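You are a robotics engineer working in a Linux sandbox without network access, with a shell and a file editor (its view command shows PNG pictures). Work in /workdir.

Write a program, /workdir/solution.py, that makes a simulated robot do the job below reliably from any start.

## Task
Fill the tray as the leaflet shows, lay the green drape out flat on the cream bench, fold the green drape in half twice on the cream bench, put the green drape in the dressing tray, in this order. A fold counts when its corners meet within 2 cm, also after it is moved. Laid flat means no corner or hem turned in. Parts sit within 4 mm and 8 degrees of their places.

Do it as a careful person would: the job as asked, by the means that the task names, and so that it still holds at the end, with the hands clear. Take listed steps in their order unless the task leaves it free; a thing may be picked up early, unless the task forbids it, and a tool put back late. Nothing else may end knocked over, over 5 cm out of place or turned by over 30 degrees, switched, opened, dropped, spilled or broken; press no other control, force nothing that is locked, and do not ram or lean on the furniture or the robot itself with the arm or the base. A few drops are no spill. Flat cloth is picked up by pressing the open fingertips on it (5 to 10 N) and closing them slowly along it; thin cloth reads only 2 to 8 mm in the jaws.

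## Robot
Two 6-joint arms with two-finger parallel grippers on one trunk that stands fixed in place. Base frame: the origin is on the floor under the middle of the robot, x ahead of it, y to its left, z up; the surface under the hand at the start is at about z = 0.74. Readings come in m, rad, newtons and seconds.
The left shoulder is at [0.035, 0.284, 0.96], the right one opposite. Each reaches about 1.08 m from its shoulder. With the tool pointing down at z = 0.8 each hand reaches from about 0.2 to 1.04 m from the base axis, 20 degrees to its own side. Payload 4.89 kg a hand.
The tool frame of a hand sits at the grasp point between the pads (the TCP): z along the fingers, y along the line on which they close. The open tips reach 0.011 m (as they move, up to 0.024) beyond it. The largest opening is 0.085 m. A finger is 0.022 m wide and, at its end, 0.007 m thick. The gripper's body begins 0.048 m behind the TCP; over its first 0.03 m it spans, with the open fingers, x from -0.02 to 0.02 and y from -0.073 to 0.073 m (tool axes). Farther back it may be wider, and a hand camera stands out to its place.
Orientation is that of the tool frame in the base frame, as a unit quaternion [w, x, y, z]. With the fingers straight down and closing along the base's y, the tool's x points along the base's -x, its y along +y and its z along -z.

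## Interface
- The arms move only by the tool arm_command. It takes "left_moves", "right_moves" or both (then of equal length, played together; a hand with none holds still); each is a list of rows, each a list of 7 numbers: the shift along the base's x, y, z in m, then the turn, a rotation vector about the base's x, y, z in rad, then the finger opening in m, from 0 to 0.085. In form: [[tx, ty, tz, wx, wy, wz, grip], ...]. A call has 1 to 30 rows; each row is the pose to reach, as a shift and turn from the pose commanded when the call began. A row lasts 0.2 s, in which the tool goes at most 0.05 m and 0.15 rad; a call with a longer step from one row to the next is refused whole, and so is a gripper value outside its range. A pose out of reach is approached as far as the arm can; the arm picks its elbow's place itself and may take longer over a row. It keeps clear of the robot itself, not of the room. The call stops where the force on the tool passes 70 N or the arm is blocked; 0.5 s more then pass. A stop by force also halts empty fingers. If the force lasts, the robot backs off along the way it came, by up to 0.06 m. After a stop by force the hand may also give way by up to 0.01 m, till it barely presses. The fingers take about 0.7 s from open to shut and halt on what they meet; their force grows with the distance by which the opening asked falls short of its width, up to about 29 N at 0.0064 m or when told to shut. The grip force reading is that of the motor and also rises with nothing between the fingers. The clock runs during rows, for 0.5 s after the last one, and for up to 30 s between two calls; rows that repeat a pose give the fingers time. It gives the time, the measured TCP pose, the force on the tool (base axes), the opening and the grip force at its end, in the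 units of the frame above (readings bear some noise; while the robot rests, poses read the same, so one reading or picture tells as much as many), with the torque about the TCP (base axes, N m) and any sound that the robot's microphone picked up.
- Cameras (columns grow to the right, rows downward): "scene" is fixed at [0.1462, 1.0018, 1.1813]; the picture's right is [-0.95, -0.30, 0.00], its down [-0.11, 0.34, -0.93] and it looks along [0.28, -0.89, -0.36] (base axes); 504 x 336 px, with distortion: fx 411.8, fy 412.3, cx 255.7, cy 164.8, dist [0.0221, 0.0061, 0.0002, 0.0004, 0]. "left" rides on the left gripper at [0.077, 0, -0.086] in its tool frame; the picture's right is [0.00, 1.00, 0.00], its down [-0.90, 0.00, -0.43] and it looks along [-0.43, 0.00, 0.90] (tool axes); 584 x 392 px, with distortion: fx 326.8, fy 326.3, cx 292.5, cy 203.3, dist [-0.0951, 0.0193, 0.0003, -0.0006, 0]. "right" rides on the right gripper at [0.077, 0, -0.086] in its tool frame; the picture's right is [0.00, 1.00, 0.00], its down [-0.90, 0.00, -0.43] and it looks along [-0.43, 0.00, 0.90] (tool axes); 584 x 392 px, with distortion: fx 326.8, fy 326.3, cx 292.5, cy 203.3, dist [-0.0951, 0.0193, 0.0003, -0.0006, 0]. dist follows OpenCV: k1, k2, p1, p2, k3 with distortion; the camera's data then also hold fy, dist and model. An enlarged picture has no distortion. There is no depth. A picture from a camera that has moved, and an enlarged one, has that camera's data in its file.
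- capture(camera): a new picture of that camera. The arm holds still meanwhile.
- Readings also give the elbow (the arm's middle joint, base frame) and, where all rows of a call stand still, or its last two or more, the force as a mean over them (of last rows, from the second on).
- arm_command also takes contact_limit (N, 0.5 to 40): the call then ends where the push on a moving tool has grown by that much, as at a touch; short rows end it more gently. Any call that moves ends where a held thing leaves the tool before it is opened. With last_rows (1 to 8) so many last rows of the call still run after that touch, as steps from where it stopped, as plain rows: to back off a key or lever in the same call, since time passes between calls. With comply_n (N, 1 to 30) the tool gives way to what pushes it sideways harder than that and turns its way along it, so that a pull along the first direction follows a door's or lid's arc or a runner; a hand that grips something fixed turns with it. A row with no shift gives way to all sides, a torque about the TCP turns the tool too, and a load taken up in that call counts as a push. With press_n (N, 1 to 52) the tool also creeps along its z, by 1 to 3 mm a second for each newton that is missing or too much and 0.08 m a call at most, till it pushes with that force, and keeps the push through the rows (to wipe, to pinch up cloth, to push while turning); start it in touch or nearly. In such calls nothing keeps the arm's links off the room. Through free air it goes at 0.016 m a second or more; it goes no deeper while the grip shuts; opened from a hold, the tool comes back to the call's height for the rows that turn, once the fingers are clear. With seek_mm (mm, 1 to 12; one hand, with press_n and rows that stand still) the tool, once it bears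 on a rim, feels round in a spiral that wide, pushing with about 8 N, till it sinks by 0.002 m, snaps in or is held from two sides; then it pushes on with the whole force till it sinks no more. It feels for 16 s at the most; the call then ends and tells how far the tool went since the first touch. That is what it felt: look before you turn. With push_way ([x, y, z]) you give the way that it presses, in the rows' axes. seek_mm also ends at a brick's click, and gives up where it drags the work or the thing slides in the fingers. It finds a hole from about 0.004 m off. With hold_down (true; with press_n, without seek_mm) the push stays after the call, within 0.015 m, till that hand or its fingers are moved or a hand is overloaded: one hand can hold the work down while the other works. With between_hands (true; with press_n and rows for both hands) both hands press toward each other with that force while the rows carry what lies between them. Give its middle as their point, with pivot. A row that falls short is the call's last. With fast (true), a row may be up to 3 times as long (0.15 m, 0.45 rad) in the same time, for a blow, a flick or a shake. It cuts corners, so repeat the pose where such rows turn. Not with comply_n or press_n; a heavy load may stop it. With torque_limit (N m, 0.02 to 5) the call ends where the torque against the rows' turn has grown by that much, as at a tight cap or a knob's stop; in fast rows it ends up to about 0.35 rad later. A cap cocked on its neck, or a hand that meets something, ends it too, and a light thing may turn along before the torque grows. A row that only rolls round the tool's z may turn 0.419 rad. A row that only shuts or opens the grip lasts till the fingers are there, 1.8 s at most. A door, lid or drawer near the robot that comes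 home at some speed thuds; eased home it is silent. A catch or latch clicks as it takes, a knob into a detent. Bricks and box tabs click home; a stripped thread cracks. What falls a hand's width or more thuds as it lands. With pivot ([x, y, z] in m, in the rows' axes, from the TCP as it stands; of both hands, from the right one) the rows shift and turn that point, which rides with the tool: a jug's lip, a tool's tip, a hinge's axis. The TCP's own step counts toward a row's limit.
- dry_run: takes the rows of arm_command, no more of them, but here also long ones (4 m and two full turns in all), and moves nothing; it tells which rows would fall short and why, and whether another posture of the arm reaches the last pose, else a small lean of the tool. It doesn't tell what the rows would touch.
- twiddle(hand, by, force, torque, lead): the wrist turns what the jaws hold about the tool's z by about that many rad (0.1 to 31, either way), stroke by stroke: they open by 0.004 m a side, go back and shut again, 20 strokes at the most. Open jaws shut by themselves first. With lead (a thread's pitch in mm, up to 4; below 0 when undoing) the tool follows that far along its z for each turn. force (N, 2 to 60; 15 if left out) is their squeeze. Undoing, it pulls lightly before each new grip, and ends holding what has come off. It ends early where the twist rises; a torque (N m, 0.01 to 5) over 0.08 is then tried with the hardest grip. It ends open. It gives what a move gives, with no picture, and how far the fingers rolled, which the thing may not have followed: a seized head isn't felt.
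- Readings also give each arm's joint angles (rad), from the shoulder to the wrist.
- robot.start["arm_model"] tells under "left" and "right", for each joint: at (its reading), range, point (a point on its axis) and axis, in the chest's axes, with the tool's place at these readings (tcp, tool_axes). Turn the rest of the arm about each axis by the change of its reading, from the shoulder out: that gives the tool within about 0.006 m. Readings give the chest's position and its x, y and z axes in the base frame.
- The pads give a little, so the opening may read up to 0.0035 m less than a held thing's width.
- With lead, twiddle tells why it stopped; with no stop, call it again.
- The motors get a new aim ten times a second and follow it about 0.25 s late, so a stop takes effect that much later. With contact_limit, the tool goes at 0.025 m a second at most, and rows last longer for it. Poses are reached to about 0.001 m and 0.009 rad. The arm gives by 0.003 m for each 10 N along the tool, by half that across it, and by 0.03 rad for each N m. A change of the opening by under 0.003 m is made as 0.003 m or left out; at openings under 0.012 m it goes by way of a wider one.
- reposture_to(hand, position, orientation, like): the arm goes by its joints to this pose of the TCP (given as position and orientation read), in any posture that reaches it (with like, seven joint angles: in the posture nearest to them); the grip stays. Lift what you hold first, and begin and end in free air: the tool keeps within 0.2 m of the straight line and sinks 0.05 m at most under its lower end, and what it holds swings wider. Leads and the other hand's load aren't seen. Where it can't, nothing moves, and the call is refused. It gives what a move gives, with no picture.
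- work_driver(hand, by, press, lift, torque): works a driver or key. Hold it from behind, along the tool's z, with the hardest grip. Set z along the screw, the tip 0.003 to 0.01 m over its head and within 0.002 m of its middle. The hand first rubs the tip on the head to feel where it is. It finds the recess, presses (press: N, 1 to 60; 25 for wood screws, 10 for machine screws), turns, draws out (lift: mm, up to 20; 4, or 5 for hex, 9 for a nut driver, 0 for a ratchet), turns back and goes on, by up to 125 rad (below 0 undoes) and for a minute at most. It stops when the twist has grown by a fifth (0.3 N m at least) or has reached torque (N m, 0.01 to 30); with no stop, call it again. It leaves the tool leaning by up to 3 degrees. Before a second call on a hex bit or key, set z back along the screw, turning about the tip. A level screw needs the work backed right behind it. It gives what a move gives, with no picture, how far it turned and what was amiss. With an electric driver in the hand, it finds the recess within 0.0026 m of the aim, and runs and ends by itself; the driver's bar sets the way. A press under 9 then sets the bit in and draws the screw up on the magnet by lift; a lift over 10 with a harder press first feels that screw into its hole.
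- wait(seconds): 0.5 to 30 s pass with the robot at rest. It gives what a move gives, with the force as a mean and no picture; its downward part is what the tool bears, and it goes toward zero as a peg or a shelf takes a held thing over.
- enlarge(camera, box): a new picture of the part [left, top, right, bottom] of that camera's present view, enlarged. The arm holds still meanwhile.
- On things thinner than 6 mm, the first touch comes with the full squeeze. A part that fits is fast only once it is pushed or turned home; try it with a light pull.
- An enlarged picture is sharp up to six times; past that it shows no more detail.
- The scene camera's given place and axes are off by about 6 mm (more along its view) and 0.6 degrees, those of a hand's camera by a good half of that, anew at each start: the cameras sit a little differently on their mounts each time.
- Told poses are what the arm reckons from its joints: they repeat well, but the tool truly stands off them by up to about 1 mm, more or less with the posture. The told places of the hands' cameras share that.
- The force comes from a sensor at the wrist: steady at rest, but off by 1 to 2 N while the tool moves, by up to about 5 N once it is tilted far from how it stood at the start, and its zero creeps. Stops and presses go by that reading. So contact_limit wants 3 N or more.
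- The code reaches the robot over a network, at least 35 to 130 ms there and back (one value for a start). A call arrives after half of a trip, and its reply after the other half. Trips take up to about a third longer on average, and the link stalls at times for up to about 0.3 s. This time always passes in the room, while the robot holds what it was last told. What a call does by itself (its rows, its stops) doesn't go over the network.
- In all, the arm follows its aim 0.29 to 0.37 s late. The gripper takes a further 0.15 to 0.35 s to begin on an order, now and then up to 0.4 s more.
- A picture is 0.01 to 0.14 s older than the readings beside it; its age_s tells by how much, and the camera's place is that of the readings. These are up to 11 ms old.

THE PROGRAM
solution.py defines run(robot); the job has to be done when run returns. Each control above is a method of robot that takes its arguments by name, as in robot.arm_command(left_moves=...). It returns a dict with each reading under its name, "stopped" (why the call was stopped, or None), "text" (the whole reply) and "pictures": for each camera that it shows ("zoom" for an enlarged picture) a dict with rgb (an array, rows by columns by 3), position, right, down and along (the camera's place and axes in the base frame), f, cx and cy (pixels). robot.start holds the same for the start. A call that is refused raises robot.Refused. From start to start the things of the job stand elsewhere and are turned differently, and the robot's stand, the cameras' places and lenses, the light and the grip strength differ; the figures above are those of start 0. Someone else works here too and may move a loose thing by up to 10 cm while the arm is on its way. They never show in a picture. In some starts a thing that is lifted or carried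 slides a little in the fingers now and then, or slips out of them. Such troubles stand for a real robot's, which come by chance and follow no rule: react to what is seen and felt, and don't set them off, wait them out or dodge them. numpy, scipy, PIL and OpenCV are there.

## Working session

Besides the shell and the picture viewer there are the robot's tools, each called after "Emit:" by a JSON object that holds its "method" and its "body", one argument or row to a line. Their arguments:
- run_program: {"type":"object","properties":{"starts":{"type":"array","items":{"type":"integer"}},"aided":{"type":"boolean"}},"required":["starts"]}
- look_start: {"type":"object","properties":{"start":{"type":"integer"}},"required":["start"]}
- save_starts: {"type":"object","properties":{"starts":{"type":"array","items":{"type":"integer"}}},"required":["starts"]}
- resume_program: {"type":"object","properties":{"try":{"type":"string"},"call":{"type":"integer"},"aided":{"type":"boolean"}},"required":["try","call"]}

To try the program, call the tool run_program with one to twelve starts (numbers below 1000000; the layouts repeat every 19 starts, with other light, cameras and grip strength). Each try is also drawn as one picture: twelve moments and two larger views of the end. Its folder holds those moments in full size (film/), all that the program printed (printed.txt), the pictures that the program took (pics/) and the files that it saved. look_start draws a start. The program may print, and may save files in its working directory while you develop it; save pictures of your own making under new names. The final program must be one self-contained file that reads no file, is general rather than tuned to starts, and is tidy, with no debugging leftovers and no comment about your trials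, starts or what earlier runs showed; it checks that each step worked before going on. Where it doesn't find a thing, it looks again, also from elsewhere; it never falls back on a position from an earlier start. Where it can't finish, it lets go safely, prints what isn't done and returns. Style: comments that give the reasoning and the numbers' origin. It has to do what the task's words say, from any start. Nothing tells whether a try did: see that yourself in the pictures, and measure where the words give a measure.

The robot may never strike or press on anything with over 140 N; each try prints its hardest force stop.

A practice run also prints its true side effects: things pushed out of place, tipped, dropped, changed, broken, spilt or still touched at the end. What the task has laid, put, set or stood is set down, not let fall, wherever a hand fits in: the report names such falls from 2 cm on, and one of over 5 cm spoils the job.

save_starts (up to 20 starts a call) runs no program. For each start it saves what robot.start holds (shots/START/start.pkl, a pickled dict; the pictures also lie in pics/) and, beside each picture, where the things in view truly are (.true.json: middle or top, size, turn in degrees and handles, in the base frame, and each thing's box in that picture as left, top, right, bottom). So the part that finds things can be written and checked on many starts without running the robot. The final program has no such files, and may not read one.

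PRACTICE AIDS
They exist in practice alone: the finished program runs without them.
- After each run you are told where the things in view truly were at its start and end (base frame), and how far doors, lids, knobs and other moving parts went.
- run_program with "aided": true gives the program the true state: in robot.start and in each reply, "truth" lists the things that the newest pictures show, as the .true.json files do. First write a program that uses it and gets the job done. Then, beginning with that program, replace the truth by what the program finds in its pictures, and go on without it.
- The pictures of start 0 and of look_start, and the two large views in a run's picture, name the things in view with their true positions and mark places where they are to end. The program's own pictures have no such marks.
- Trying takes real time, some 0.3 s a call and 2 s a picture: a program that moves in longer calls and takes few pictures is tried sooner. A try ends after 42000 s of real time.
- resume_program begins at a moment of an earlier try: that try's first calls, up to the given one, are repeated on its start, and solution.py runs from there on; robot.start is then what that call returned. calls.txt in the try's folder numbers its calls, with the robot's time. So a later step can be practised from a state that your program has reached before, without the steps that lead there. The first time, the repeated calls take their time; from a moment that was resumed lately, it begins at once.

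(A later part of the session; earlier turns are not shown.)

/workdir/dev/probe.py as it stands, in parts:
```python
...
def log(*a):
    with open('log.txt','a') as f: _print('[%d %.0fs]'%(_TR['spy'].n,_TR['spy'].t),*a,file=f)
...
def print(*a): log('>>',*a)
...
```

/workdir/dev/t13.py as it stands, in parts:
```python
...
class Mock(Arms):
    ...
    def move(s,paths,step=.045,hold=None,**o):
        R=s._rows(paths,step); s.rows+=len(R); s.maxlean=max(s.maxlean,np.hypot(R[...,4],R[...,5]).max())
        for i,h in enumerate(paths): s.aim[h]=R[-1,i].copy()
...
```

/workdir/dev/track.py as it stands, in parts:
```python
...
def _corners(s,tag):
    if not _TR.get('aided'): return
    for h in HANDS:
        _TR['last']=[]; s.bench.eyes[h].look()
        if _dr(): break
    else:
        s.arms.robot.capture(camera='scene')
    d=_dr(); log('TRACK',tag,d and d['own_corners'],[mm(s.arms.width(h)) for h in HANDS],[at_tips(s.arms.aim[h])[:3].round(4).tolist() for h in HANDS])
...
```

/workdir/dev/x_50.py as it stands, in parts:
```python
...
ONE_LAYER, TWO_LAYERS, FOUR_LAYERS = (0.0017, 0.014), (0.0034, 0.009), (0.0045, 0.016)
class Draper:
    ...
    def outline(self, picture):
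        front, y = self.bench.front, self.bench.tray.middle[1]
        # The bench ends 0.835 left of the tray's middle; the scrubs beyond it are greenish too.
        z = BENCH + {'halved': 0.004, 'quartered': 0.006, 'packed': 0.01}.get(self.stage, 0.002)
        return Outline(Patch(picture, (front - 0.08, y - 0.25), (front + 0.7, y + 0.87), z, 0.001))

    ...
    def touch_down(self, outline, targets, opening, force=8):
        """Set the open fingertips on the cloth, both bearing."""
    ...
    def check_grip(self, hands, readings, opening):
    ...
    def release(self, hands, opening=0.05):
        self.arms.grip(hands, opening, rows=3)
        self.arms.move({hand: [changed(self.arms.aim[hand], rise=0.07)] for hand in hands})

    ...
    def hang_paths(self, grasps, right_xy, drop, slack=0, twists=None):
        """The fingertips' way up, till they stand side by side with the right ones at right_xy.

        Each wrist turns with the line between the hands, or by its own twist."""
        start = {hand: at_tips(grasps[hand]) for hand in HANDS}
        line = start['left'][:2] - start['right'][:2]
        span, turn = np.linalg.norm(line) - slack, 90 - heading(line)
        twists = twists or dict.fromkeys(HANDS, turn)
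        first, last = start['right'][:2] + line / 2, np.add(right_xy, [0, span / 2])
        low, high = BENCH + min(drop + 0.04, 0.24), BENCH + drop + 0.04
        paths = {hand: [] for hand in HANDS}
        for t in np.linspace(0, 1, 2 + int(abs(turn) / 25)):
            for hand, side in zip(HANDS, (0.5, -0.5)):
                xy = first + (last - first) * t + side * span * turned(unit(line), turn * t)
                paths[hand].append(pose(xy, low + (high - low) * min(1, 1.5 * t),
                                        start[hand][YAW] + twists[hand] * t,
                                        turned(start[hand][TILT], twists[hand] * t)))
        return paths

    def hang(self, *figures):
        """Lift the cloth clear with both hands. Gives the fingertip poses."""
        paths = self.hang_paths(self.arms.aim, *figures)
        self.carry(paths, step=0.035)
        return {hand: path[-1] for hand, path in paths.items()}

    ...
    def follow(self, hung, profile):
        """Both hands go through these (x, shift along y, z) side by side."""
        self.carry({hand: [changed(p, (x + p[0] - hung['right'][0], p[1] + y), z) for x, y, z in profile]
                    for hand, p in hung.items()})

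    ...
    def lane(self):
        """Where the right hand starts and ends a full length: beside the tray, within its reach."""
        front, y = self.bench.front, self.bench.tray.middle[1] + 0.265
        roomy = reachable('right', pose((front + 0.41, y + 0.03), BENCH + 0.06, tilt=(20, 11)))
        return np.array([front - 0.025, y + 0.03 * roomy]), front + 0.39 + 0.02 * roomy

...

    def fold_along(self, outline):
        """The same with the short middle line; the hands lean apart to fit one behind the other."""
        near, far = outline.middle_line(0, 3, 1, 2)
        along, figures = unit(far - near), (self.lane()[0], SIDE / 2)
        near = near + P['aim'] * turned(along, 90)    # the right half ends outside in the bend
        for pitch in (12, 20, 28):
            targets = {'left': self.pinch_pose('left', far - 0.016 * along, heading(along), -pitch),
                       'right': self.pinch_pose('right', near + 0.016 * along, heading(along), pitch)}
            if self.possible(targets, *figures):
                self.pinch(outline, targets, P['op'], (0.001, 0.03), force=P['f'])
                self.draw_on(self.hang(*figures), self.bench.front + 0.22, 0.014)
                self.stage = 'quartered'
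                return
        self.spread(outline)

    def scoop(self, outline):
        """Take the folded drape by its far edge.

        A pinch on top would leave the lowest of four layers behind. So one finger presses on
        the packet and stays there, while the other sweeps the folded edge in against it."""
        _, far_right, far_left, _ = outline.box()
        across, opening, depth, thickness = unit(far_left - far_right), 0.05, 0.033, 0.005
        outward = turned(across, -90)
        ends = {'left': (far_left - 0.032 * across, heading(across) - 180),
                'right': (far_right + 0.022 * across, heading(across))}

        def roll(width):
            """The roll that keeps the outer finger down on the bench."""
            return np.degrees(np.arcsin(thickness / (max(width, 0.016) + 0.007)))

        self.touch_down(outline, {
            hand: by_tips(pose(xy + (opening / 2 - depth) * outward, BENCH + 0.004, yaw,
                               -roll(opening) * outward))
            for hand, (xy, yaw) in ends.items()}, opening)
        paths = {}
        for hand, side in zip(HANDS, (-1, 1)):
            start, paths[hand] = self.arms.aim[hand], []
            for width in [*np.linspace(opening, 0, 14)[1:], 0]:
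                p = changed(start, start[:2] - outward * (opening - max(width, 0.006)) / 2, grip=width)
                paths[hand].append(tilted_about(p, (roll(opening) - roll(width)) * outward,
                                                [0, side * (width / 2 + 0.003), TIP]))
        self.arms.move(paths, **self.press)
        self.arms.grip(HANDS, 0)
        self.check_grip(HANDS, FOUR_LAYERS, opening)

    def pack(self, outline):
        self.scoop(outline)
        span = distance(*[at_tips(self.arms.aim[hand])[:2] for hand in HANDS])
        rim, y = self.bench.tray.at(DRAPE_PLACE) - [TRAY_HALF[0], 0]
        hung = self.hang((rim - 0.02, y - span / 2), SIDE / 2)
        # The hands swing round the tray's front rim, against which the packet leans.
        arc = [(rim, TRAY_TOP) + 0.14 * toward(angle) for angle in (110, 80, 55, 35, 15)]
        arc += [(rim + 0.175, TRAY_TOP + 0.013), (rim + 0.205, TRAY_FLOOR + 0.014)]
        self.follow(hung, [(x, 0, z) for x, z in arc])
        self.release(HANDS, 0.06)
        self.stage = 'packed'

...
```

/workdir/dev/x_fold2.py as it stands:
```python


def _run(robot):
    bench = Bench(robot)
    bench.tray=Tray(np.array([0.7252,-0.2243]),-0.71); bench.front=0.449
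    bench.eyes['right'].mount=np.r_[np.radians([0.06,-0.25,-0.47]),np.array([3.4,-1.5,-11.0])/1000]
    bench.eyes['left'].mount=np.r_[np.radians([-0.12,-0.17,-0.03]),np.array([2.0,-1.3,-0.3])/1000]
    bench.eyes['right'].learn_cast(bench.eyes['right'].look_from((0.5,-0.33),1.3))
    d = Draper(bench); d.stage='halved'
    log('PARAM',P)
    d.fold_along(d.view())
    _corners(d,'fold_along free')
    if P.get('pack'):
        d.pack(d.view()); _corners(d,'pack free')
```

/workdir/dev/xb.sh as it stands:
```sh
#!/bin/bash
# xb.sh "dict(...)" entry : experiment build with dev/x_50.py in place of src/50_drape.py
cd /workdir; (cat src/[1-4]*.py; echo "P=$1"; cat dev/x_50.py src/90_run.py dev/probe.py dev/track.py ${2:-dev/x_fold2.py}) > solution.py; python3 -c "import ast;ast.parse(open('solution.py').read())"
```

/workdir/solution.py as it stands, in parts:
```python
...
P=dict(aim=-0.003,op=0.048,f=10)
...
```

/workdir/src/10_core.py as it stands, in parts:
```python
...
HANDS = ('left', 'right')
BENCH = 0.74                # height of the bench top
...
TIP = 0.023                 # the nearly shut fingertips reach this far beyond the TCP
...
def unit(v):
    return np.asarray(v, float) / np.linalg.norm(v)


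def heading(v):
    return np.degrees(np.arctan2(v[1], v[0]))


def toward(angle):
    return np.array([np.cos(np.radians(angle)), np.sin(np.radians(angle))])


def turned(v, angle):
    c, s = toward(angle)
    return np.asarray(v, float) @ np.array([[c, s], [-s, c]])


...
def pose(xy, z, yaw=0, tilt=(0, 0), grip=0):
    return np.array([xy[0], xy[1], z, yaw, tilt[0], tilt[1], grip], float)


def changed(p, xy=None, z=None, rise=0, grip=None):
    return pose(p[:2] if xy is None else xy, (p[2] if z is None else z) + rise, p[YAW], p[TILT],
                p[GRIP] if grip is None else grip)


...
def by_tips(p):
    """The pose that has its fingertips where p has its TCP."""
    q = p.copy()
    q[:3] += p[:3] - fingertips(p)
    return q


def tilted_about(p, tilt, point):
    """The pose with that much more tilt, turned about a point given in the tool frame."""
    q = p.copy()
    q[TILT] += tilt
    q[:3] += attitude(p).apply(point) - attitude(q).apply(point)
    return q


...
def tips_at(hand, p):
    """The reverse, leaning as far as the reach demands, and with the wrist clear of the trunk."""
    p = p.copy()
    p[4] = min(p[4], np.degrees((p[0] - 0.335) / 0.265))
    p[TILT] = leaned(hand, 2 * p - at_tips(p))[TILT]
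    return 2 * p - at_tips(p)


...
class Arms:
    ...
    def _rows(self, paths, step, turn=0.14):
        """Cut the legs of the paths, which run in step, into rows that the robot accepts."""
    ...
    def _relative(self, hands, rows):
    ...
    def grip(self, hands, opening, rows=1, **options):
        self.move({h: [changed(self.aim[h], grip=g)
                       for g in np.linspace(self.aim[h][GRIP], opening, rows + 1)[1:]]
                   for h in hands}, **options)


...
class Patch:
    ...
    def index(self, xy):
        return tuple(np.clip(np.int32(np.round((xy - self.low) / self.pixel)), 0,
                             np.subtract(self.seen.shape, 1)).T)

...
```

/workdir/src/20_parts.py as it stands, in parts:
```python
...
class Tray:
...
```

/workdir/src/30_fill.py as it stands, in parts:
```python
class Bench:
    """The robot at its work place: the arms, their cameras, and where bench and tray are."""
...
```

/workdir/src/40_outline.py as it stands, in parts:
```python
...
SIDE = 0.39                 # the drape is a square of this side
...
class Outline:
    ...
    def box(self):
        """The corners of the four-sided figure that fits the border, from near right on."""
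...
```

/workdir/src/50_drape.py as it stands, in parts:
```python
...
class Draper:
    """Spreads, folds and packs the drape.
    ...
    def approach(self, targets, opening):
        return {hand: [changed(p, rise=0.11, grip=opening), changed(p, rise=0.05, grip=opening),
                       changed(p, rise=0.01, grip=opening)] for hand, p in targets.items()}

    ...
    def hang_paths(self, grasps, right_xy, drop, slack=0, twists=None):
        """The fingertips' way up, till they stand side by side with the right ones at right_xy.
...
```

Emit:
{"method": "resume_program", "body": {
  "try": "032_start89",
  "call": 282,
  "aided": true
}}

```text
start 89: the program ran to its end; ended at 568 s after 24 calls; force stops 0; side effects: none; picture: runs/036_start89/film.png
truly, at the start (base frame, m): steel gallipot middle [0.59, 0.136, 0.76], turned -71.0 degrees; steel gallipot middle [0.524, -0.213, 0.76], turned -111.0 degrees; small iodine vial middle [0.541, -0.072, 0.779], turned 180.0 degrees; small spirit vial middle [0.606, -0.468, 0.779], turned 3.0 degrees; capped suture tube middle [0.52, -0.414, 0.778], turned 144.0 degrees; green drape middle [0.741, 0.296, 0.759], its own corners [[0.703, 0.31, 0.741], [0.649, 0.202, 0.741], [0.809, 0.31, 0.741], [0.792, 0.441, 0.741]], 25% lying open; cream bench top [0.823, 0.021, 0.74], turned -90.0 degrees; dressing tray top [0.723, -0.164, 0.744], turned -90.0 degrees; dressing tray middle [0.723, -0.224, 0.751], turned -90.0 degrees
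truly, at the end (base frame, m): steel gallipot middle [0.714, -0.336, 0.764], turned -74.0 degrees; steel gallipot middle [0.634, -0.336, 0.764], turned -110.0 degrees; small iodine vial middle [0.805, -0.329, 0.783], turned 180.0 degrees; small spirit vial middle [0.805, -0.389, 0.783], turned -58.0 degrees; capped suture tube middle [0.676, -0.396, 0.782], turned 144.0 degrees; green drape middle [0.579, 0.153, 0.745], its own corners [[0.445, 0.127, 0.742], [0.488, 0.053, 0.741], [0.503, 0.036, 0.742], [0.445, 0.122, 0.741]], 29% lying open; cream bench top [0.823, 0.021, 0.74], turned -90.0 degrees; dressing tray top [0.723, -0.164, 0.744], turned -90.0 degrees; leaflet middle [0.995, -0.088, 0.873], turned -89.0 degrees; dressing tray middle [0.723, -0.224, 0.751], turned -90.0 degrees
```

```bash
cd /workdir && dev/xb.sh "dict(aim=0.0055,op=0.048,f=10)"
```

```text
(no output)
```

Emit:
{"method": "resume_program", "body": {
  "try": "032_start89",
  "call": 282,
  "aided": true
}}

```text
start 89: the program ran to its end; ended at 569 s after 28 calls; force stops 0; side effects: none; picture: runs/037_start89/film.png
truly, at the start (base frame, m): steel gallipot middle [0.59, 0.136, 0.76], turned -71.0 degrees; steel gallipot middle [0.524, -0.213, 0.76], turned -111.0 degrees; small iodine vial middle [0.541, -0.072, 0.779], turned 180.0 degrees; small spirit vial middle [0.606, -0.468, 0.779], turned 3.0 degrees; capped suture tube middle [0.52, -0.414, 0.778], turned 144.0 degrees; green drape middle [0.741, 0.296, 0.759], its own corners [[0.703, 0.31, 0.741], [0.649, 0.202, 0.741], [0.809, 0.31, 0.741], [0.792, 0.441, 0.741]], 25% lying open; cream bench top [0.823, 0.021, 0.74], turned -90.0 degrees; dressing tray top [0.723, -0.164, 0.744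], turned -90.0 degrees; dressing tray middle [0.723, -0.224, 0.751], turned -90.0 degrees
truly, at the end (base frame, m): steel gallipot middle [0.714, -0.336, 0.764], turned -74.0 degrees; steel gallipot middle [0.634, -0.336, 0.764], turned -110.0 degrees; small iodine vial middle [0.805, -0.329, 0.783], turned 180.0 degrees; small spirit vial middle [0.805, -0.389, 0.783], turned -58.0 degrees; capped suture tube middle [0.676, -0.396, 0.782], turned 144.0 degrees; green drape middle [0.594, 0.132, 0.743], its own corners [[0.499, 0.038, 0.742], [0.511, 0.028, 0.744], [0.507, 0.035, 0.741], [0.499, 0.041, 0.741]], 26% lying open; cream bench top [0.823, 0.021, 0.74], turned -90.0 degrees; dressing tray top [0.723, -0.164, 0.744], turned -90.0 degrees; leaflet middle [0.995, -0.088, 0.873], turned -89.0 degrees; dressing tray middle [0.723, -0.224, 0.751], turned -90.0 degrees
```

```bash
cd /workdir && dev/xb.sh "dict(aim=-0.003,op=0.048,f=10)"
```

```text
(no output)
```

Emit:
{"method": "resume_program", "body": {
  "try": "032_start89",
  "call": 282,
  "aided": true
}}

```text
start 89: the program ran to its end; ended at 569 s after 28 calls; force stops 0; side effects: none; picture: runs/038_start89/film.png
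truly, at the start (base frame, m): steel gallipot middle [0.59, 0.136, 0.76], turned -71.0 degrees; steel gallipot middle [0.524, -0.213, 0.76], turned -111.0 degrees; small iodine vial middle [0.541, -0.072, 0.779], turned 180.0 degrees; small spirit vial middle [0.606, -0.468, 0.779], turned 3.0 degrees; capped suture tube middle [0.52, -0.414, 0.778], turned 144.0 degrees; green drape middle [0.741, 0.296, 0.759], its own corners [[0.703, 0.31, 0.741], [0.649, 0.202, 0.741], [0.809, 0.31, 0.741], [0.792, 0.441, 0.741]], 25% lying open; cream bench top [0.823, 0.021, 0.74], turned -90.0 degrees; dressing tray top [0.723, -0.164, 0.744], turned -90.0 degrees; dressing tray middle [0.723, -0.224, 0.751], turned -90.0 degrees
truly, at the end (base frame, m): steel gallipot middle [0.714, -0.336, 0.764], turned -74.0 degrees; steel gallipot middle [0.634, -0.336, 0.764], turned -110.0 degrees; small iodine vial middle [0.805, -0.329, 0.783], turned 180.0 degrees; small spirit vial middle [0.805, -0.389, 0.783], turned -58.0 degrees; capped suture tube middle [0.676, -0.396, 0.782], turned 144.0 degrees; green drape middle [0.57, 0.184, 0.749], its own corners [[0.55, 0.204, 0.741], [0.496, 0.037, 0.741], [0.507, 0.033, 0.742], [0.564, 0.198, 0.741]], 31% lying open; cream bench top [0.823, 0.021, 0.74], turned -90.0 degrees; dressing tray top [0.723, -0.164, 0.744], turned -90.0 degrees; leaflet middle [0.995, -0.088, 0.873], turned -89.0 degrees; dressing tray middle [0.723, -0.224, 0.751], turned -90.0 degrees
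```

```bash
cd /workdir; python3 dev/tk.py '035*,036*,037*,038*'
```

```text
== 035_start89
  [2 534s] PARAM {'aim': 0.0055, 'op': 0.04, 'f': 10}
  aim-T 7.6 aim-B 4.1 z [2 1 1 2]
  shut [4.0,4.4] take-up [20 10 16 28]
  fold hung [4.0,2.0] (z,y) (-60,95) (-58,92) (11,-11) drop 168
  fold laid [4.0,2.0] (-72,118) (-53,183) (18,-16) D 211
  fold free [50.0,50.4] (-72,118) (-52,183) (19,-17) D 212
  [24 570s] END t 569.7 real 235
== 036_start89
  [2 534s] PARAM {'aim': -0.003, 'op': 0.04, 'f': 10}
  aim-T -0.1 aim-B -3.6 z [2 1 1 2]
  shut [4.4,2.7] take-up [22 21  8 15]
  fold hung [4.0,2.4] (z,y) (-43,74) (-43,78) (2,-4) drop 182
  fold laid [4.0,2.4] (-43,74) (-42,69) (16,-17) D 108
  fold free [50.0,50.4] (-43,74) (-43,69) (15,-17) D 107
  [24 568s] END t 567.5 real 329
== 037_start89
  [2 534s] PARAM {'aim': 0.0055, 'op': 0.048, 'f': 10}
  aim-T 7.8 aim-B 4.3 z [2 1 1 2]
  shut [4.4,4.4] take-up [23 20 23 26]
  fold hung [4.0,4.0] (z,y) (-21,13) (-22,17) (-14,12) drop 158
  fold laid [4.0,4.0] (-13,9) (-12,12) (-4,7) D 17
  fold free [50.0,50.0] (-12,10) (-12,13) (-4,7) D 17
  [28 568s] END t 568.5 real 337
== 038_start89
  [2 534s] PARAM {'aim': -0.003, 'op': 0.048, 'f': 10}
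  aim-T 0.7 aim-B -3.3 z [2 1 1 2]
  shut [2.0,2.7] take-up [22 22  7 15]
  fold hung [2.0,2.0] (z,y) (-48,192) (-48,159) (-1,0) drop 180
  fold laid [2.0,2.0] (55,166) (69,159) (12,-4) D 175
  fold free [50.0,50.4] (54,167) (68,161) (11,-4) D 176
  [28 569s] END t 569.4 real 290
```

```bash
cd /workdir
for d in runs/03[0-2]_*; do grep -A4 "pinch halved" $d/log.txt | grep -E "pinch halved|hung|press" | sed -E 's/\[\[0.*//; s/np.float64//g' | cut -c1-260 | sed "s|^|$(basename $d | cut -c1-3,10-) |"; done | grep -v "^$" | awk '{ $2=""; $3=""; print }' | sed -E "s/press .*\], (\[\('l'[^]]*\])\]/last \1/" | cut -c1-120
```

```text
03167   pinch halved {'left': (3.6, 0, [-12.0, -0.0]), 'right': (2.4, 0, [12.0, -0.0])}
03167   press [[('l', 1.8, 27.8, 47.9), ('r', 9.0, 25.3, 47.9)], [('l', 0.1, 24.7, 47.9), ('r', 9.4, 25.2, 47.9)], [('l'
03167   pinch halved {'left': (3.6, 0, [-12.0, 0.0]), 'right': (6.0, 0, [12.0, 1.0])}
03167   press [[('l', 5.9, 23.5, 48.8), ('r', 5.9, 24.4, 48.8)], [('l', 1.9, 27.9, 52.0), ('r', 6.8, 24.1, 53.2)], [('l'
03167   hung [3.2, 3.6] span 163.7
03169   pinch halved {'left': (7.2, 1, [-12.0, -0.0]), 'right': (4.4, 1, [12.0, -1.0])}
03169   last [('l', 7.7, 27.3, 7.2), ('r', 7.9, 27.5, 4.4)]
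03169   hung [4.4, 4.0] span 163.8
03170   pinch halved {'left': (4.0, -1, [-12.0, -0.0]), 'right': (9.2, -1, [12.0, -1.0])}
03170   press [[('l', 2.3, 24.6, 48.4), ('r', 9.7, 25.2, 48.4)], [('l', 7.5, 24.2, 48.4), ('r', 7.9, 25.2, 48.0)], [('l'
03170   pinch halved {'left': (4.4, 0, [-12.0, 1.0]), 'right': (12.4, 0, [12.0, -0.0])}
03170   press [[('l', 6.0, 23.8, 49.2), ('r', 6.5, 24.7, 48.4)], [('l', 5.6, 24.0, 51.2), ('r', 8.9, 24.7, 51.6)], [('l'
03170   pinch halved {'left': (4.4, 0, [-11.0, -0.0]), 'right': (12.4, 0, [12.0, -0.0])}
03170   press [[('l', 6.0, 23.5, 52.4), ('r', 6.1, 24.5, 52.4)], [('l', 9.6, 25.0, 44.8), ('r', 8.2, 26.1, 44.4)], [('l'
03170   pinch halved {'left': (11.6, -1, [-12.0, 0.0]), 'right': (12.8, -1, [12.0, -1.0])}
03170   last [('l', 7.4, 27.4, 11.6), ('r', 7.7, 28.2, 12.8)]
03170   pinch halved {'left': (10.8, -1, [-12.0, 0.0]), 'right': (12.4, -1, [12.0, -0.0])}
03170   last [('l', 7.4, 27.4, 10.8), ('r', 7.2, 28.0, 12.4)]
03170   pinch halved {'left': (10.4, -3, [-12.0, 0.0]), 'right': (12.4, -3, [12.0, 0.0])}
03170   press [[('l', 6.2, 23.7, 52.0), ('r', 6.8, 23.5, 53.2)], [('l', 8.3, 25.2, 44.8), ('r', 5.8, 25.7, 44.8)], [('l'
03170   pinch halved {'left': (11.2, -4, [-12.0, 1.0]), 'right': (12.0, -4, [12.0, -2.0])}
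03170   press [[('l', 8.1, 25.0, 44.8), ('r', 8.3, 25.0, 43.2)], [('l', 5.7, 24.5, 48.4), ('r', 10.0, 25.1, 48.4)], [('l
03170   pinch halved {'left': (10.4, -5, [-12.0, 1.0]), 'right': (12.4, -5, [12.0, -2.0])}
03170   press [[('l', 5.6, 24.6, 48.8), ('r', 6.8, 24.8, 48.8)], [('l', 1.3, 24.5, 51.2), ('r', 10.2, 24.6, 52.0)], [('l
03170   pinch halved {'left': (10.8, -5, [-12.0, 2.0]), 'right': (12.4, -5, [12.0, -2.0])}
03170   press [[('l', 6.0, 23.8, 52.4), ('r', 5.7, 24.2, 53.2)], [('l', 1.2, 27.3, 43.6), ('r', 8.7, 25.6, 44.4)], [('l'
03172   pinch halved {'left': (3.4, 0, [-12.0, -1.0]), 'right': (1.9, 0, [13.0, 1.0])}
03172   last [('l', 9.2, 27.0, 3.4), ('r', 8.3, 27.9, 1.9)]
03172   pinch halved {'left': (4.2, 2, [-12.0, -1.0]), 'right': (3.0, 2, [12.0, 1.0])}
03172   press [[('l', 5.0, 24.0, 48.3), ('r', 5.5, 24.0, 48.3)], [('l', 7.1, 23.4, 51.7), ('r', 8.1, 24.2, 52.4)], [('l'
03172   hung [3.4, 3.0] span 163.3
032101   pinch halved {'left': (4.7, 0, [-12.0, -0.0]), 'right': (5.9, 0, [12.0, 0.0])}
032101   press [[('l', 13.4, 24.0, 49.3), ('r', 11.8, 24.7, 48.4)], [('l', 11.6, 23.9, 48.4), ('r', 10.2, 24.7, 48.4)], 
032101   hung [4.3, 4.7] span 139.9
032102   pinch halved {'left': (3.1, 0, [-12.0, -0.0]), 'right': (2.3, 0, [12.0, 1.0])}
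032102   press [[('l', 10.2, 24.1, 48.9), ('r', 10.4, 24.5, 48.9)], [('l', 9.4, 24.1, 48.9), ('r', 10.4, 24.2, 48.9)], [
032102   pinch halved {'left': (8.8, 2, [-12.0, -1.0]), 'right': (3.9, 2, [12.0, 1.0])}
032102   last [('l', 9.1, 27.2, 8.8), ('r', 10.5, 27.8, 3.9)]
032102   hung [3.6, 3.6] span 141.7
03284   pinch halved {'left': (3.5, 0, [-12.0, 0.0]), 'right': (6.0, 0, [12.0, -1.0])}
03284   last [('l', 9.5, 27.5, 3.5), ('r', 11.0, 27.0, 6.0)]
03284   hung [3.5, 2.5] span 142.0
03284   pinch halved {'left': (6.5, 0, [-12.0, -0.0]), 'right': (4.7, 0, [12.0, 1.0])}
03284   last [('l', 11.1, 26.8, 6.5), ('r', 9.3, 27.3, 4.7)]
03284   hung [4.0, 2.7] span 140.9
03287   pinch halved {'left': (4.6, 0, [-12.0, -0.0]), 'right': (5.9, 0, [12.0, 0.0])}
03287   last [('l', 9.6, 26.8, 4.6), ('r', 10.9, 28.3, 5.9)]
03287   hung [4.6, 4.9] span 141.1
03289   pinch halved {'left': (4.0, 0, [-12.0, 1.0]), 'right': (7.2, 0, [12.0, 2.0])}
03289   press [[('l', 12.9, 23.8, 48.4), ('r', 11.0, 24.4, 48.8)], [('l', 9.7, 24.0, 48.4), ('r', 9.1, 24.6, 48.0)], [('
03289   hung [3.6, 4.8] span 138.6
03291   pinch halved {'left': (3.9, 1, [-12.0, -1.0]), 'right': (3.5, 1, [12.0, -0.0])}
03291   press [[('l', 12.9, 24.6, 48.8), ('r', 9.9, 24.8, 48.4)], [('l', 10.3, 24.6, 48.4), ('r', 9.5, 24.7, 48.8)], [('
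03291   hung [3.5, 3.1] span 141.9
03295   pinch halved {'left': (4.2, 0, [-11.0, 0.0]), 'right': (7.6, 0, [12.0, 1.0])}
03295   last [('l', 9.2, 26.8, 4.2), ('r', 10.2, 27.4, 7.6)]
03295   hung [4.2, 4.6] span 139.8
03296   pinch halved {'left': (4.1, 0, [-12.0, 0.0]), 'right': (3.2, 0, [12.0, 1.0])}
03296   press [[('l', 14.2, 24.3, 48.9), ('r', 3.7, 24.6, 48.1)], [('l', 9.9, 24.3, 48.9), ('r', 9.7, 23.9, 48.3)], [('l
```

```bash
cd /workdir && python3 - <<'E'
import glob,cv2,numpy as np,re
rows=[]
for r in ('034','035','036','037','038','033'):
    d=f'runs/{r}_start89'
    fs=sorted(glob.glob(d+'/pics/*.png')); print(r,[f.split('/')[-1] for f in fs][:14])
E
```

```text
034 ['328_left.png', '330_right.png', '333_left.png', '336_left.png', '337_right.png', '340_left.png', '343_left.png', '345_left.png', '346_left.png', '347_right.png', '350_left.png', '353_left.png']
035 ['328_left.png', '330_right.png', '333_left.png', '336_left.png', '337_right.png', '340_left.png', '343_left.png', '346_left.png', '347_left.png', '348_right.png', '350_left.png', '353_left.png']
036 ['328_left.png', '330_right.png', '333_left.png', '336_left.png', '337_right.png', '340_left.png', '343_left.png', '345_left.png', '346_left.png', '347_right.png', '350_left.png', '353_left.png']
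037 ['328_left.png', '330_right.png', '333_left.png', '336_left.png', '337_right.png', '344_left.png', '347_left.png', '350_left.png', '351_left.png', '352_right.png', '354_left.png', '357_left.png']
038 ['328_left.png', '330_right.png', '333_left.png', '336_left.png', '337_right.png', '344_left.png', '347_left.png', '350_left.png', '351_left.png', '352_right.png', '354_left.png', '357_left.png']
033 ['327_left.png', '329_right.png', '332_left.png', '335_left.png', '336_right.png', '341_left.png', '346_left.png', '348_left.png', '349_left.png', '350_right.png', '352_left.png', '358_left.png', '362_right.png', '363_zoom.png']
```

```bash
cd /workdir && cp dev/x_50.py dev/x_50_mid.py && python3 - <<'E'
p='/workdir/dev/x_50.py'; s=open(p).read()
a=s.index("    def fold_along(self, outline):"); b=s.index("    def pack(self, outline):")
new='''    def scoop(self, outline, ends, outward, depth, thickness, readings):
        """Take several layers by their edge, at these places and yaws.

        A pinch on top would leave the lowest layer behind. So one finger presses on the cloth,
        `depth` from the edge, and stays there while the other sweeps the edge in against it."""
        opening = depth + 0.016

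        def roll(width):
            """The roll that keeps the outer finger down on the bench."""
            return np.degrees(np.arcsin(thickness / (max(width, 0.016) + 0.007)))

        self.touch_down(outline, {
            hand: by_tips(pose(xy + (opening / 2 - depth) * outward, BENCH + 0.004, yaw,
                               -roll(opening) * outward))
            for hand, (xy, yaw) in ends.items()}, opening)
        paths = {}
        for hand, (_, yaw) in ends.items():
            start, paths[hand] = self.arms.aim[hand], []
            inner = np.sign(outward @ toward(yaw - 90))
            for width in [*np.linspace(opening, 0, 14)[1:], 0]:
                p = changed(start, start[:2] - outward * (opening - max(width, 0.006)) / 2, grip=width)
                paths[hand].append(tilted_about(p, (roll(opening) - roll(width)) * outward,
                                                [0, inner * (width / 2 + 0.003), TIP]))
        self.arms.move(paths, **self.press)
        self.arms.grip(HANDS, 0)
        self.check_grip(HANDS, readings, opening)

    def fold_along(self, outline):
        """Lay the strip's free end on the bench, and bring the held end back over it."""
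        near, far = outline.box()[:2]
        along = unit(far - near)
        ends = {'left': (near + 0.017 * along, heading(along)), 'right': (far - 0.02 * along, heading(along))}
        self.scoop(outline, ends, turned(along, -90), P['depth'], P['th'], (0.001, 0.03))
        hung = self.hang(self.lane()[0], SIDE)
        front = self.bench.front
        self.follow(hung, [(front - 0.025, 0, BENCH + 0.06), (front + 0.04, 0, BENCH + 0.04), (front + 0.385, 0, BENCH + 0.04)])
        _corners(self,'fold_along drawn')
        self.follow(hung, [(front + 0.34, 0, BENCH + 0.1), (front + 0.23, 0, BENCH + 0.17), (front + 0.17, 0, BENCH + 0.15),
                           (front + 0.07, 0, BENCH + 0.05), (front + P['end'], 0, BENCH + 0.014)])
        self.release(HANDS)
        self.stage = 'quartered'

'''
s=s[:a]+new+s[b:]
s=s.replace('''        self.scoop(outline)
''','''        _, far_right, far_left, _ = outline.box()
        across = unit(far_left - far_right)
        ends = {'left': (far_left - 0.027 * across, heading(across) - 180),
                'right': (far_right + 0.027 * across, heading(across))}
        self.scoop(outline, ends, turned(across, -90), 0.033, 0.005, FOUR_LAYERS)
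''')
open(p,'w').write(s)
E
dev/xb.sh "dict(depth=0.036,th=0.004,end=0.04)"; sed -i 's/^    if P.get(.pack.):/    d.view()\n    if P.get("pack"):/' dev/x_fold2.py; dev/xb.sh "dict(depth=0.036,th=0.004,end=0.04)"; cat dev/x_fold2.py | tail -8
```

```text
    bench.eyes['right'].learn_cast(bench.eyes['right'].look_from((0.5,-0.33),1.3))
    d = Draper(bench); d.stage='halved'
    log('PARAM',P)
    d.fold_along(d.view())
    _corners(d,'fold_along free')
    d.view()
    if P.get("pack"):
        d.pack(d.view()); _corners(d,'pack free')
```

Emit:
{"method": "resume_program", "body": {
  "try": "032_start89",
  "call": 282,
  "aided": true
}}

```text
start 89: the program ran to its end; ended at 541 s after 7 calls; force stops 0; side effects: none; picture: runs/039_start89/film.png
truly, at the start (base frame, m): steel gallipot middle [0.59, 0.136, 0.76], turned -71.0 degrees; steel gallipot middle [0.524, -0.213, 0.76], turned -111.0 degrees; small iodine vial middle [0.541, -0.072, 0.779], turned 180.0 degrees; small spirit vial middle [0.606, -0.468, 0.779], turned 3.0 degrees; capped suture tube middle [0.52, -0.414, 0.778], turned 144.0 degrees; green drape middle [0.741, 0.296, 0.759], its own corners [[0.703, 0.31, 0.741], [0.649, 0.202, 0.741], [0.809, 0.31, 0.741], [0.792, 0.441, 0.741]], 25% lying open; cream bench top [0.823, 0.021, 0.74], turned -90.0 degrees; dressing tray top [0.723, -0.164, 0.744], turned -90.0 degrees; dressing tray middle [0.723, -0.224, 0.751], turned -90.0 degrees
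truly, at the end (base frame, m): steel gallipot middle [0.714, -0.336, 0.764], turned -74.0 degrees; steel gallipot middle [0.634, -0.336, 0.764], turned -110.0 degrees; small iodine vial middle [0.805, -0.329, 0.783], turned 180.0 degrees; small spirit vial middle [0.805, -0.389, 0.783], turned -58.0 degrees; capped suture tube middle [0.676, -0.396, 0.782], turned 144.0 degrees; green drape middle [0.575, 0.243, 0.742], its own corners [[0.485, 0.442, 0.741], [0.482, 0.437, 0.742], [0.485, 0.044, 0.742], [0.49, 0.046, 0.741]], 50% lying open; cream bench top [0.823, 0.021, 0.74], turned -90.0 degrees; dressing tray top [0.723, -0.164, 0.744], turned -90.0 degrees; dressing tray middle [0.723, -0.224, 0.751], turned -90.0 degrees; leaflet middle [0.995, -0.088, 0.873], turned -89.0 degrees
CRASH Snag('an arm cannot get there')
```

```bash
cd /workdir; cut -c1-300 runs/039_start89/log.txt; ls runs/039_start89/pics | tr '\n' ' '
```

```text
[2 534s] PARAM {'depth': 0.036, 'th': 0.004, 'end': 0.04}
[5 537s] VIEW 1 halved area 0.49 sides [193, 382, 191, 393] flaw 8 shear -0.9 ('open', 0.5, 'dist', [5, 5, 391, 393, 396, 398])
[6 540s] SHORT ['left hand out of reach, approached as far as the arm can: row 11 (row 11: the arm would meet the other arm; short by 0.013 m and 0.0 rad)', 'right hand out of reach, approached as far as the arm can: row 11 (row 11: the arm would meet the other arm; short by 0.023 m and 0.0 rad)']
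[7 541s] Traceback (most recent call last):
  File "solution.py", line 1324, in run
    try: _run(_Spy(robot))
         ~~~~^^^^^^^^^^^^^
  File "solution.py", line 1422, in _run
    d.fold_along(d.view())
    ~~~~~~~~~~~~^^^^^^^^^^
  File "solution.py", line 1390, in g
    try: return f(s,*a,**k)
                ~^^^^^^^^^^
  File "solution.py", line 1215, in fold_along
    self.scoop(outline, ends, turned(along, -90), P['depth'], P['th'], (0.001, 0.03))
    ~~~~~~~~~~^^^^^^^^^^^^^^^^^^^^^^^^^^^^^^^^^^^^^^^^^^^^^^^^^^^^^^^^^^^^^^^^^^^^^^^
  File "solution.py", line 1194, in scoop
    self.touch_down(outline, {
    ~~~~~~~~~~~~~~~^^^^^^^^^^^
        hand: by_tips(pose(xy + (opening / 2 - depth) * outward, BENCH + 0.004, yaw,
        ^^^^^^^^^^^^^^^^^^^^^^^^^^^^^^^^^^^^^^^^^^^^^^^^^^^^^^^^^^^^^^^^^^^^^^^^^^^^
                           -roll(opening) * outward))
                           ^^^^^^^^^^^^^^^^^^^^^^^^^^
        for hand, (xy, yaw) in ends.items()}, opening)
        ^^^^^^^^^^^^^^^^^^^^^^^^^^^^^^^^^^^^^^^^^^^^^^
  File "solution.py", line 925, in touch_down
    self.arms.move({hand: path[:2] for hand, path in paths.items()})
    ~~~~~~~~~~~~~~^^^^^^^^^^^^^^^^^^^^^^^^^^^^^^^^^^^^^^^^^^^^^^^^^^
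  File "solution.py", line 214, in move
    raise Snag('an arm cannot get there')
<run_path>.Snag: an arm cannot get there

[7 541s] END t 541.1 real 13
328_left.json 328_left.png 330_right.json 330_right.png 333_left.json 333_left.png 
```

```bash
cd /workdir && cat > dev/x_dry.py <<'E'


def _run(robot):
    bench = Bench(robot); bench.tray=Tray(np.array([0.7252,-0.2243]),-0.71); bench.front=0.449
    d = Draper(bench); r=robot._r
    for front in (.349,.449,.549):
      for ty in (-.324,-.224,-.124):
        bench.tray=Tray(np.array([front+.274,ty]),0); bench.front=front
        y=ty+.27+.01; out=[]
        for ry,p in ((180,0),(180,5),(180,10),(0,0),(0,8)):
            T={'left':by_tips(pose((front+.035+.017,y),BENCH+.004,0,(p,4))),'right':by_tips(pose((front+.035+.175,y),BENCH+.004,ry,(-p,4)))}
            try:
                paths=d.approach(T,.05)
                for hand,path in d.hang_paths(T,d.lane()[0],SIDE).items(): paths[hand]+=[tips_at(hand,q) for q in path]
                rows=d.arms._rows(paths,.3,.8); t=r.dry_run(**d.arms._relative(paths,rows))['text']
                m=re.search(r'row (\d+): ([^;]*)',t)
                out.append('ok' if 'short' not in t else '%s/%d %s'%(m[1],len(rows),m[2][-18:]) if m else t[:60])
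            except Exception as e: out.append(repr(e)[:30])
        log(front,ty,out)
E
dev/xb.sh "dict()" dev/x_dry.py
```

```text
(no output)
```

Emit:
{"method": "resume_program", "body": {
  "try": "032_start89",
  "call": 282
}}

```text
start 89: the program ran to its end; ended at 536 s after 45 calls; force stops 0; side effects: none; picture: runs/040_start89/film.png
truly, at the start (base frame, m): steel gallipot middle [0.59, 0.136, 0.76], turned -71.0 degrees; steel gallipot middle [0.524, -0.213, 0.76], turned -111.0 degrees; small iodine vial middle [0.541, -0.072, 0.779], turned 180.0 degrees; small spirit vial middle [0.606, -0.468, 0.779], turned 3.0 degrees; capped suture tube middle [0.52, -0.414, 0.778], turned 144.0 degrees; green drape middle [0.741, 0.296, 0.759], its own corners [[0.703, 0.31, 0.741], [0.649, 0.202, 0.741], [0.809, 0.31, 0.741], [0.792, 0.441, 0.741]], 25% lying open; cream bench top [0.823, 0.021, 0.74], turned -90.0 degrees; dressing tray top [0.723, -0.164, 0.744], turned -90.0 degrees; dressing tray middle [0.723, -0.224, 0.751], turned -90.0 degrees
truly, at the end (base frame, m): steel gallipot middle [0.714, -0.336, 0.764], turned -74.0 degrees; steel gallipot middle [0.634, -0.336, 0.764], turned -110.0 degrees; small iodine vial middle [0.805, -0.329, 0.783], turned 180.0 degrees; small spirit vial middle [0.805, -0.389, 0.783], turned -58.0 degrees; capped suture tube middle [0.676, -0.396, 0.782], turned 144.0 degrees; green drape middle [0.575, 0.243, 0.742], its own corners [[0.485, 0.442, 0.741], [0.482, 0.437, 0.742], [0.485, 0.044, 0.742], [0.49, 0.046, 0.741]], 50% lying open; cream bench top [0.823, 0.021, 0.74], turned -90.0 degrees; dressing tray top [0.723, -0.164, 0.744], turned -90.0 degrees; dressing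 tray middle [0.723, -0.224, 0.751], turned -90.0 degrees
```

```bash
cd /workdir && cut -c1-300 runs/040_start89/log.txt
```

```text
[0 0s] 0.349 -0.324 ['4/11 meet the other arm', 'ok', 'ok', '2/9 meet the other arm', 'ok']
[0 0s] 0.349 -0.224 ['4/11 s at the shoulder)', 'ok', 'ok', 'ok', 'ok']
[0 0s] 0.349 -0.124 ['4/11 s at the shoulder)', 'ok', 'ok', 'ok', 'ok']
[0 0s] 0.449 -0.324 ['7/11 meet the other arm', 'ok', 'ok', '2/9 meet the other arm', 'ok']
[0 0s] 0.449 -0.224 ['4/11 s at the shoulder)', 'ok', 'ok', 'ok', 'ok']
[0 0s] 0.449 -0.124 ['4/11 s at the shoulder)', 'ok', 'ok', 'ok', 'ok']
[0 0s] 0.549 -0.324 ['4/11 meet the other arm', 'ok', 'ok', '2/9 meet the other arm', 'ok']
[0 0s] 0.549 -0.224 ['7/11 meet the other arm', 'ok', 'ok', '2/9 meet the other arm', 'ok']
[0 0s] 0.549 -0.124 ['4/11 s at the shoulder)', '4/11 s at the shoulder)', '4/11 s at the shoulder)', '3/9 meet the other arm', 'ok']
[0 0s] END t 0 real 51
```

```bash
cd /workdir && python3 - <<'E'
p='/workdir/dev/x_50.py'; s=open(p).read()
s=s.replace('''            hand: by_tips(pose(xy + (opening / 2 - depth) * outward, BENCH + 0.004, yaw,
                               -roll(opening) * outward))
            for hand, (xy, yaw) in ends.items()}, opening)''','''            hand: by_tips(pose(xy + (opening / 2 - depth) * outward, BENCH + 0.004, yaw,
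                               pitch * toward(yaw) - roll(opening) * outward))
            for hand, (xy, yaw, pitch) in ends.items()}, opening)''')
s=s.replace("for hand, (_, yaw) in ends.items():","for hand, (_, yaw, _) in ends.items():")
s=s.replace("ends = {'left': (near + 0.017 * along, heading(along)), 'right': (far - 0.02 * along, heading(along))}","ends = {'left': (near + 0.012 * along, heading(along), 5), 'right': (far - 0.014 * along, heading(along) + 180, 5)}")
s=s.replace("heading(across) - 180),\n                'right': (far_right + 0.027 * across, heading(across))}","heading(across) - 180, 0),\n                'right': (far_right + 0.027 * across, heading(across), 0)}")
open(p,'w').write(s)
E
dev/xb.sh "dict(depth=0.036,th=0.004,end=0.04)"
```

```text
(no output)
```

Emit:
{"method": "resume_program", "body": {
  "try": "032_start89",
  "call": 282,
  "aided": true
}}

```text
start 89: the program ran to its end; ended at 572 s after 26 calls; force stops 0; side effects: drape is still touched; picture: runs/041_start89/film.png
truly, at the start (base frame, m): steel gallipot middle [0.59, 0.136, 0.76], turned -71.0 degrees; steel gallipot middle [0.524, -0.213, 0.76], turned -111.0 degrees; small iodine vial middle [0.541, -0.072, 0.779], turned 180.0 degrees; small spirit vial middle [0.606, -0.468, 0.779], turned 3.0 degrees; capped suture tube middle [0.52, -0.414, 0.778], turned 144.0 degrees; green drape middle [0.741, 0.296, 0.759], its own corners [[0.703, 0.31, 0.741], [0.649, 0.202, 0.741], [0.809, 0.31, 0.741], [0.792, 0.441, 0.741]], 25% lying open; cream bench top [0.823, 0.021, 0.74], turned -90.0 degrees; dressing tray top [0.723, -0.164, 0.744], turned -90.0 degrees; dressing tray middle [0.723, -0.224, 0.751], turned -90.0 degrees
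truly, at the end (base frame, m): steel gallipot middle [0.714, -0.336, 0.764], turned -74.0 degrees; steel gallipot middle [0.634, -0.336, 0.764], turned -110.0 degrees; small iodine vial middle [0.805, -0.329, 0.783], turned 180.0 degrees; small spirit vial middle [0.805, -0.389, 0.783], turned -58.0 degrees; capped suture tube middle [0.676, -0.396, 0.782], turned 144.0 degrees; green drape middle [0.595, 0.127, 0.839], its own corners [[0.486, 0.231, 0.741], [0.484, 0.226, 0.742], [0.487, 0.043, 1.003], [0.721, 0.106, 0.828]], 22% lying open; cream bench top [0.823, 0.021, 0.74], turned -90.0 degrees; dressing tray top [0.723, -0.164, 0.744], turned -90.0 degrees; leaflet middle [0.995, -0.088, 0.873], turned -89.0 degrees
CRASH Snag('an arm cannot get there')
```

```bash
cd /workdir; cut -c1-300 runs/041_start89/log.txt; ls runs/041_start89/pics | grep png | tr '\n' ' '
```

```text
[2 534s] PARAM {'depth': 0.036, 'th': 0.004, 'end': 0.04}
[5 537s] VIEW 1 halved area 0.49 sides [193, 381, 191, 393] flaw 8 shear -0.7 ('open', 0.5, 'dist', [5, 5, 391, 393, 396, 398])
[21 558s] TRACK fold_along down [[0.485, 0.442, 0.741], [0.482, 0.437, 0.742], [0.486, 0.043, 0.742], [0.491, 0.045, 0.741]] [52.8, 51.6] [[0.5003, 0.0552, 0.7388], [0.6573, 0.0616, 0.7385]]
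[24 567s] TRACK fold_along shut [[0.483, 0.439, 0.741], [0.481, 0.434, 0.742], [0.489, 0.077, 0.741], [0.494, 0.075, 0.74]] [3.2, 4.0] [[0.5002, 0.078, 0.7427], [0.6555, 0.0846, 0.7437]]
[24 567s] pinch halved {'left': (3.2, 2, [5.0, 7.0]), 'right': (4.0, 182, [-5.0, 7.0])}
[24 567s]    press [[('l', 0.8, 30.4, 52.0), ('r', 3.5, 23.2, 53.6)], [('l', 0.9, 25.8, 52.0), ('r', 7.3, 23.0, 53.6)], [('l', 5.7, 23.0, 52.4), ('r', 7.3, 22.6, 53.6)], [('l', 7.4, 22.4, 52.8), ('r', 8.8, 22.4, 54.0)], [('l', 7.7, 22.2, 52.4), ('r', 6.3, 22.3, 53.6)], [('l', 7.4, 22.2, 52.4), ('r',
[25 571s] SHORT ['right hand out of reach, approached as far as the arm can: row 12 (row 12: joint 6 at its end (1 is at the shoulder); short by 0.013 m and 0.122 rad)']
[26 572s] Traceback (most recent call last):
  File "solution.py", line 1324, in run
    try: _run(_Spy(robot))
         ~~~~^^^^^^^^^^^^^
  File "solution.py", line 1422, in _run
    d.fold_along(d.view())
    ~~~~~~~~~~~~^^^^^^^^^^
  File "solution.py", line 1390, in g
    try: return f(s,*a,**k)
                ~^^^^^^^^^^
  File "solution.py", line 1216, in fold_along
    hung = self.hang(self.lane()[0], SIDE)
  File "solution.py", line 1301, in g
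    r=f(self,*a,**k)
  File "solution.py", line 1007, in hang
    self.carry(paths, step=0.035)
    ~~~~~~~~~~^^^^^^^^^^^^^^^^^^^
  File "solution.py", line 983, in carry
    self.arms.move({h: [tips_at(h, p) for p in paths[h]] for h in paths}, step, HOLDS_CLOTH)
    ~~~~~~~~~~~~~~^^^^^^^^^^^^^^^^^^^^^^^^^^^^^^^^^^^^^^^^^^^^^^^^^^^^^^^^^^^^^^^^^^^^^^^^^^
  File "solution.py", line 214, in move
    raise Snag('an arm cannot get there')
<run_path>.Snag: an arm cannot get there

[26 572s] END t 571.5 real 291
328_left.png 330_right.png 333_left.png 335_left.png 336_right.png 349_left.png 353_left.png 
```

```bash
cd /workdir && python3 - <<'E'
import cv2,numpy as np,glob
fs=['runs/041_start89/pics/349_left.png','runs/041_start89/pics/353_left.png']+sorted(glob.glob('runs/041_start89/film/*'))[-1:]
print(fs)
ims=[cv2.imread(f) for f in fs[:2]]
ims=[cv2.resize(np.clip(i[150:392,130:454]*1.5,0,255).astype(np.uint8),None,fx=2.2,fy=2.2,interpolation=cv2.INTER_CUBIC) for i in ims]
cv2.imwrite('out/a.png',np.hstack(ims))
E
```

```text
['runs/041_start89/pics/349_left.png', 'runs/041_start89/pics/353_left.png', 'runs/041_start89/film/11_572s.png']
```

View /workdir/out/a.png

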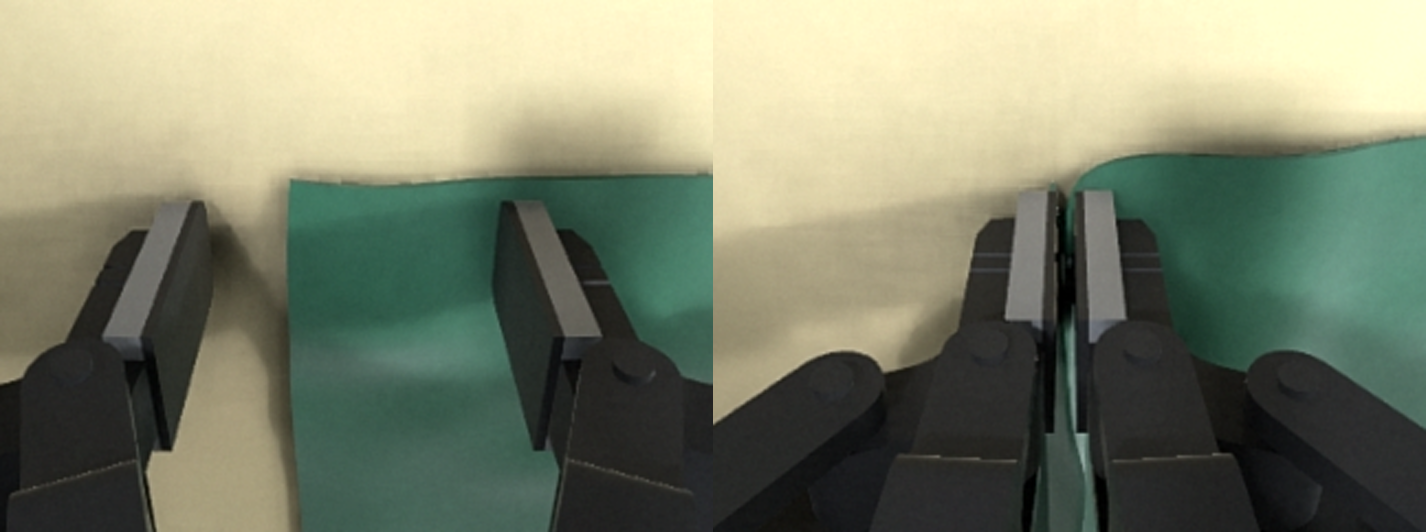

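```bash
cd /workdir && sed -i 's/slack, 90 - heading(line)$/slack, wrapped(90 - heading(line))/' dev/x_50.py && grep -n "wrapped(90" dev/x_50.py; dev/xb.sh "dict(depth=0.036,th=0.004,end=0.04)"
```

```text
179:        span, turn = np.linalg.norm(line) - slack, wrapped(90 - heading(line))
```

Emit:
{"method": "resume_program", "body": {
  "try": "032_start89",
  "call": 282,
  "aided": true
}}

```text
start 89: the program ran to its end; ended at 603 s after 47 calls; force stops 0; side effects: none; picture: runs/042_start89/film.png
truly, at the start (base frame, m): steel gallipot middle [0.59, 0.136, 0.76], turned -71.0 degrees; steel gallipot middle [0.524, -0.213, 0.76], turned -111.0 degrees; small iodine vial middle [0.541, -0.072, 0.779], turned 180.0 degrees; small spirit vial middle [0.606, -0.468, 0.779], turned 3.0 degrees; capped suture tube middle [0.52, -0.414, 0.778], turned 144.0 degrees; green drape middle [0.741, 0.296, 0.759], its own corners [[0.703, 0.31, 0.741], [0.649, 0.202, 0.741], [0.809, 0.31, 0.741], [0.792, 0.441, 0.741]], 25% lying open; cream bench top [0.823, 0.021, 0.74], turned -90.0 degrees; dressing tray top [0.723, -0.164, 0.744], turned -90.0 degrees; dressing tray middle [0.723, -0.224, 0.751], turned -90.0 degrees
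truly, at the end (base frame, m): steel gallipot middle [0.714, -0.336, 0.764], turned -74.0 degrees; steel gallipot middle [0.634, -0.336, 0.764], turned -110.0 degrees; small iodine vial middle [0.805, -0.329, 0.783], turned 180.0 degrees; small spirit vial middle [0.805, -0.389, 0.783], turned -58.0 degrees; capped suture tube middle [0.676, -0.396, 0.782], turned 144.0 degrees; green drape middle [0.572, 0.104, 0.751], its own corners [[0.455, 0.119, 0.741], [0.473, 0.203, 0.741], [0.467, 0.234, 0.741], [0.647, -0.018, 0.741]], 28% lying open; cream bench top [0.823, 0.021, 0.74], turned -90.0 degrees; dressing tray top [0.723, -0.164, 0.744], turned -90.0 degrees; dressing tray middle [0.723, -0.224, 0.751], turned -90.0 degrees; folded teal scrub top middle [0.678, 0.856, 0.769], turned -89.0 degrees
```

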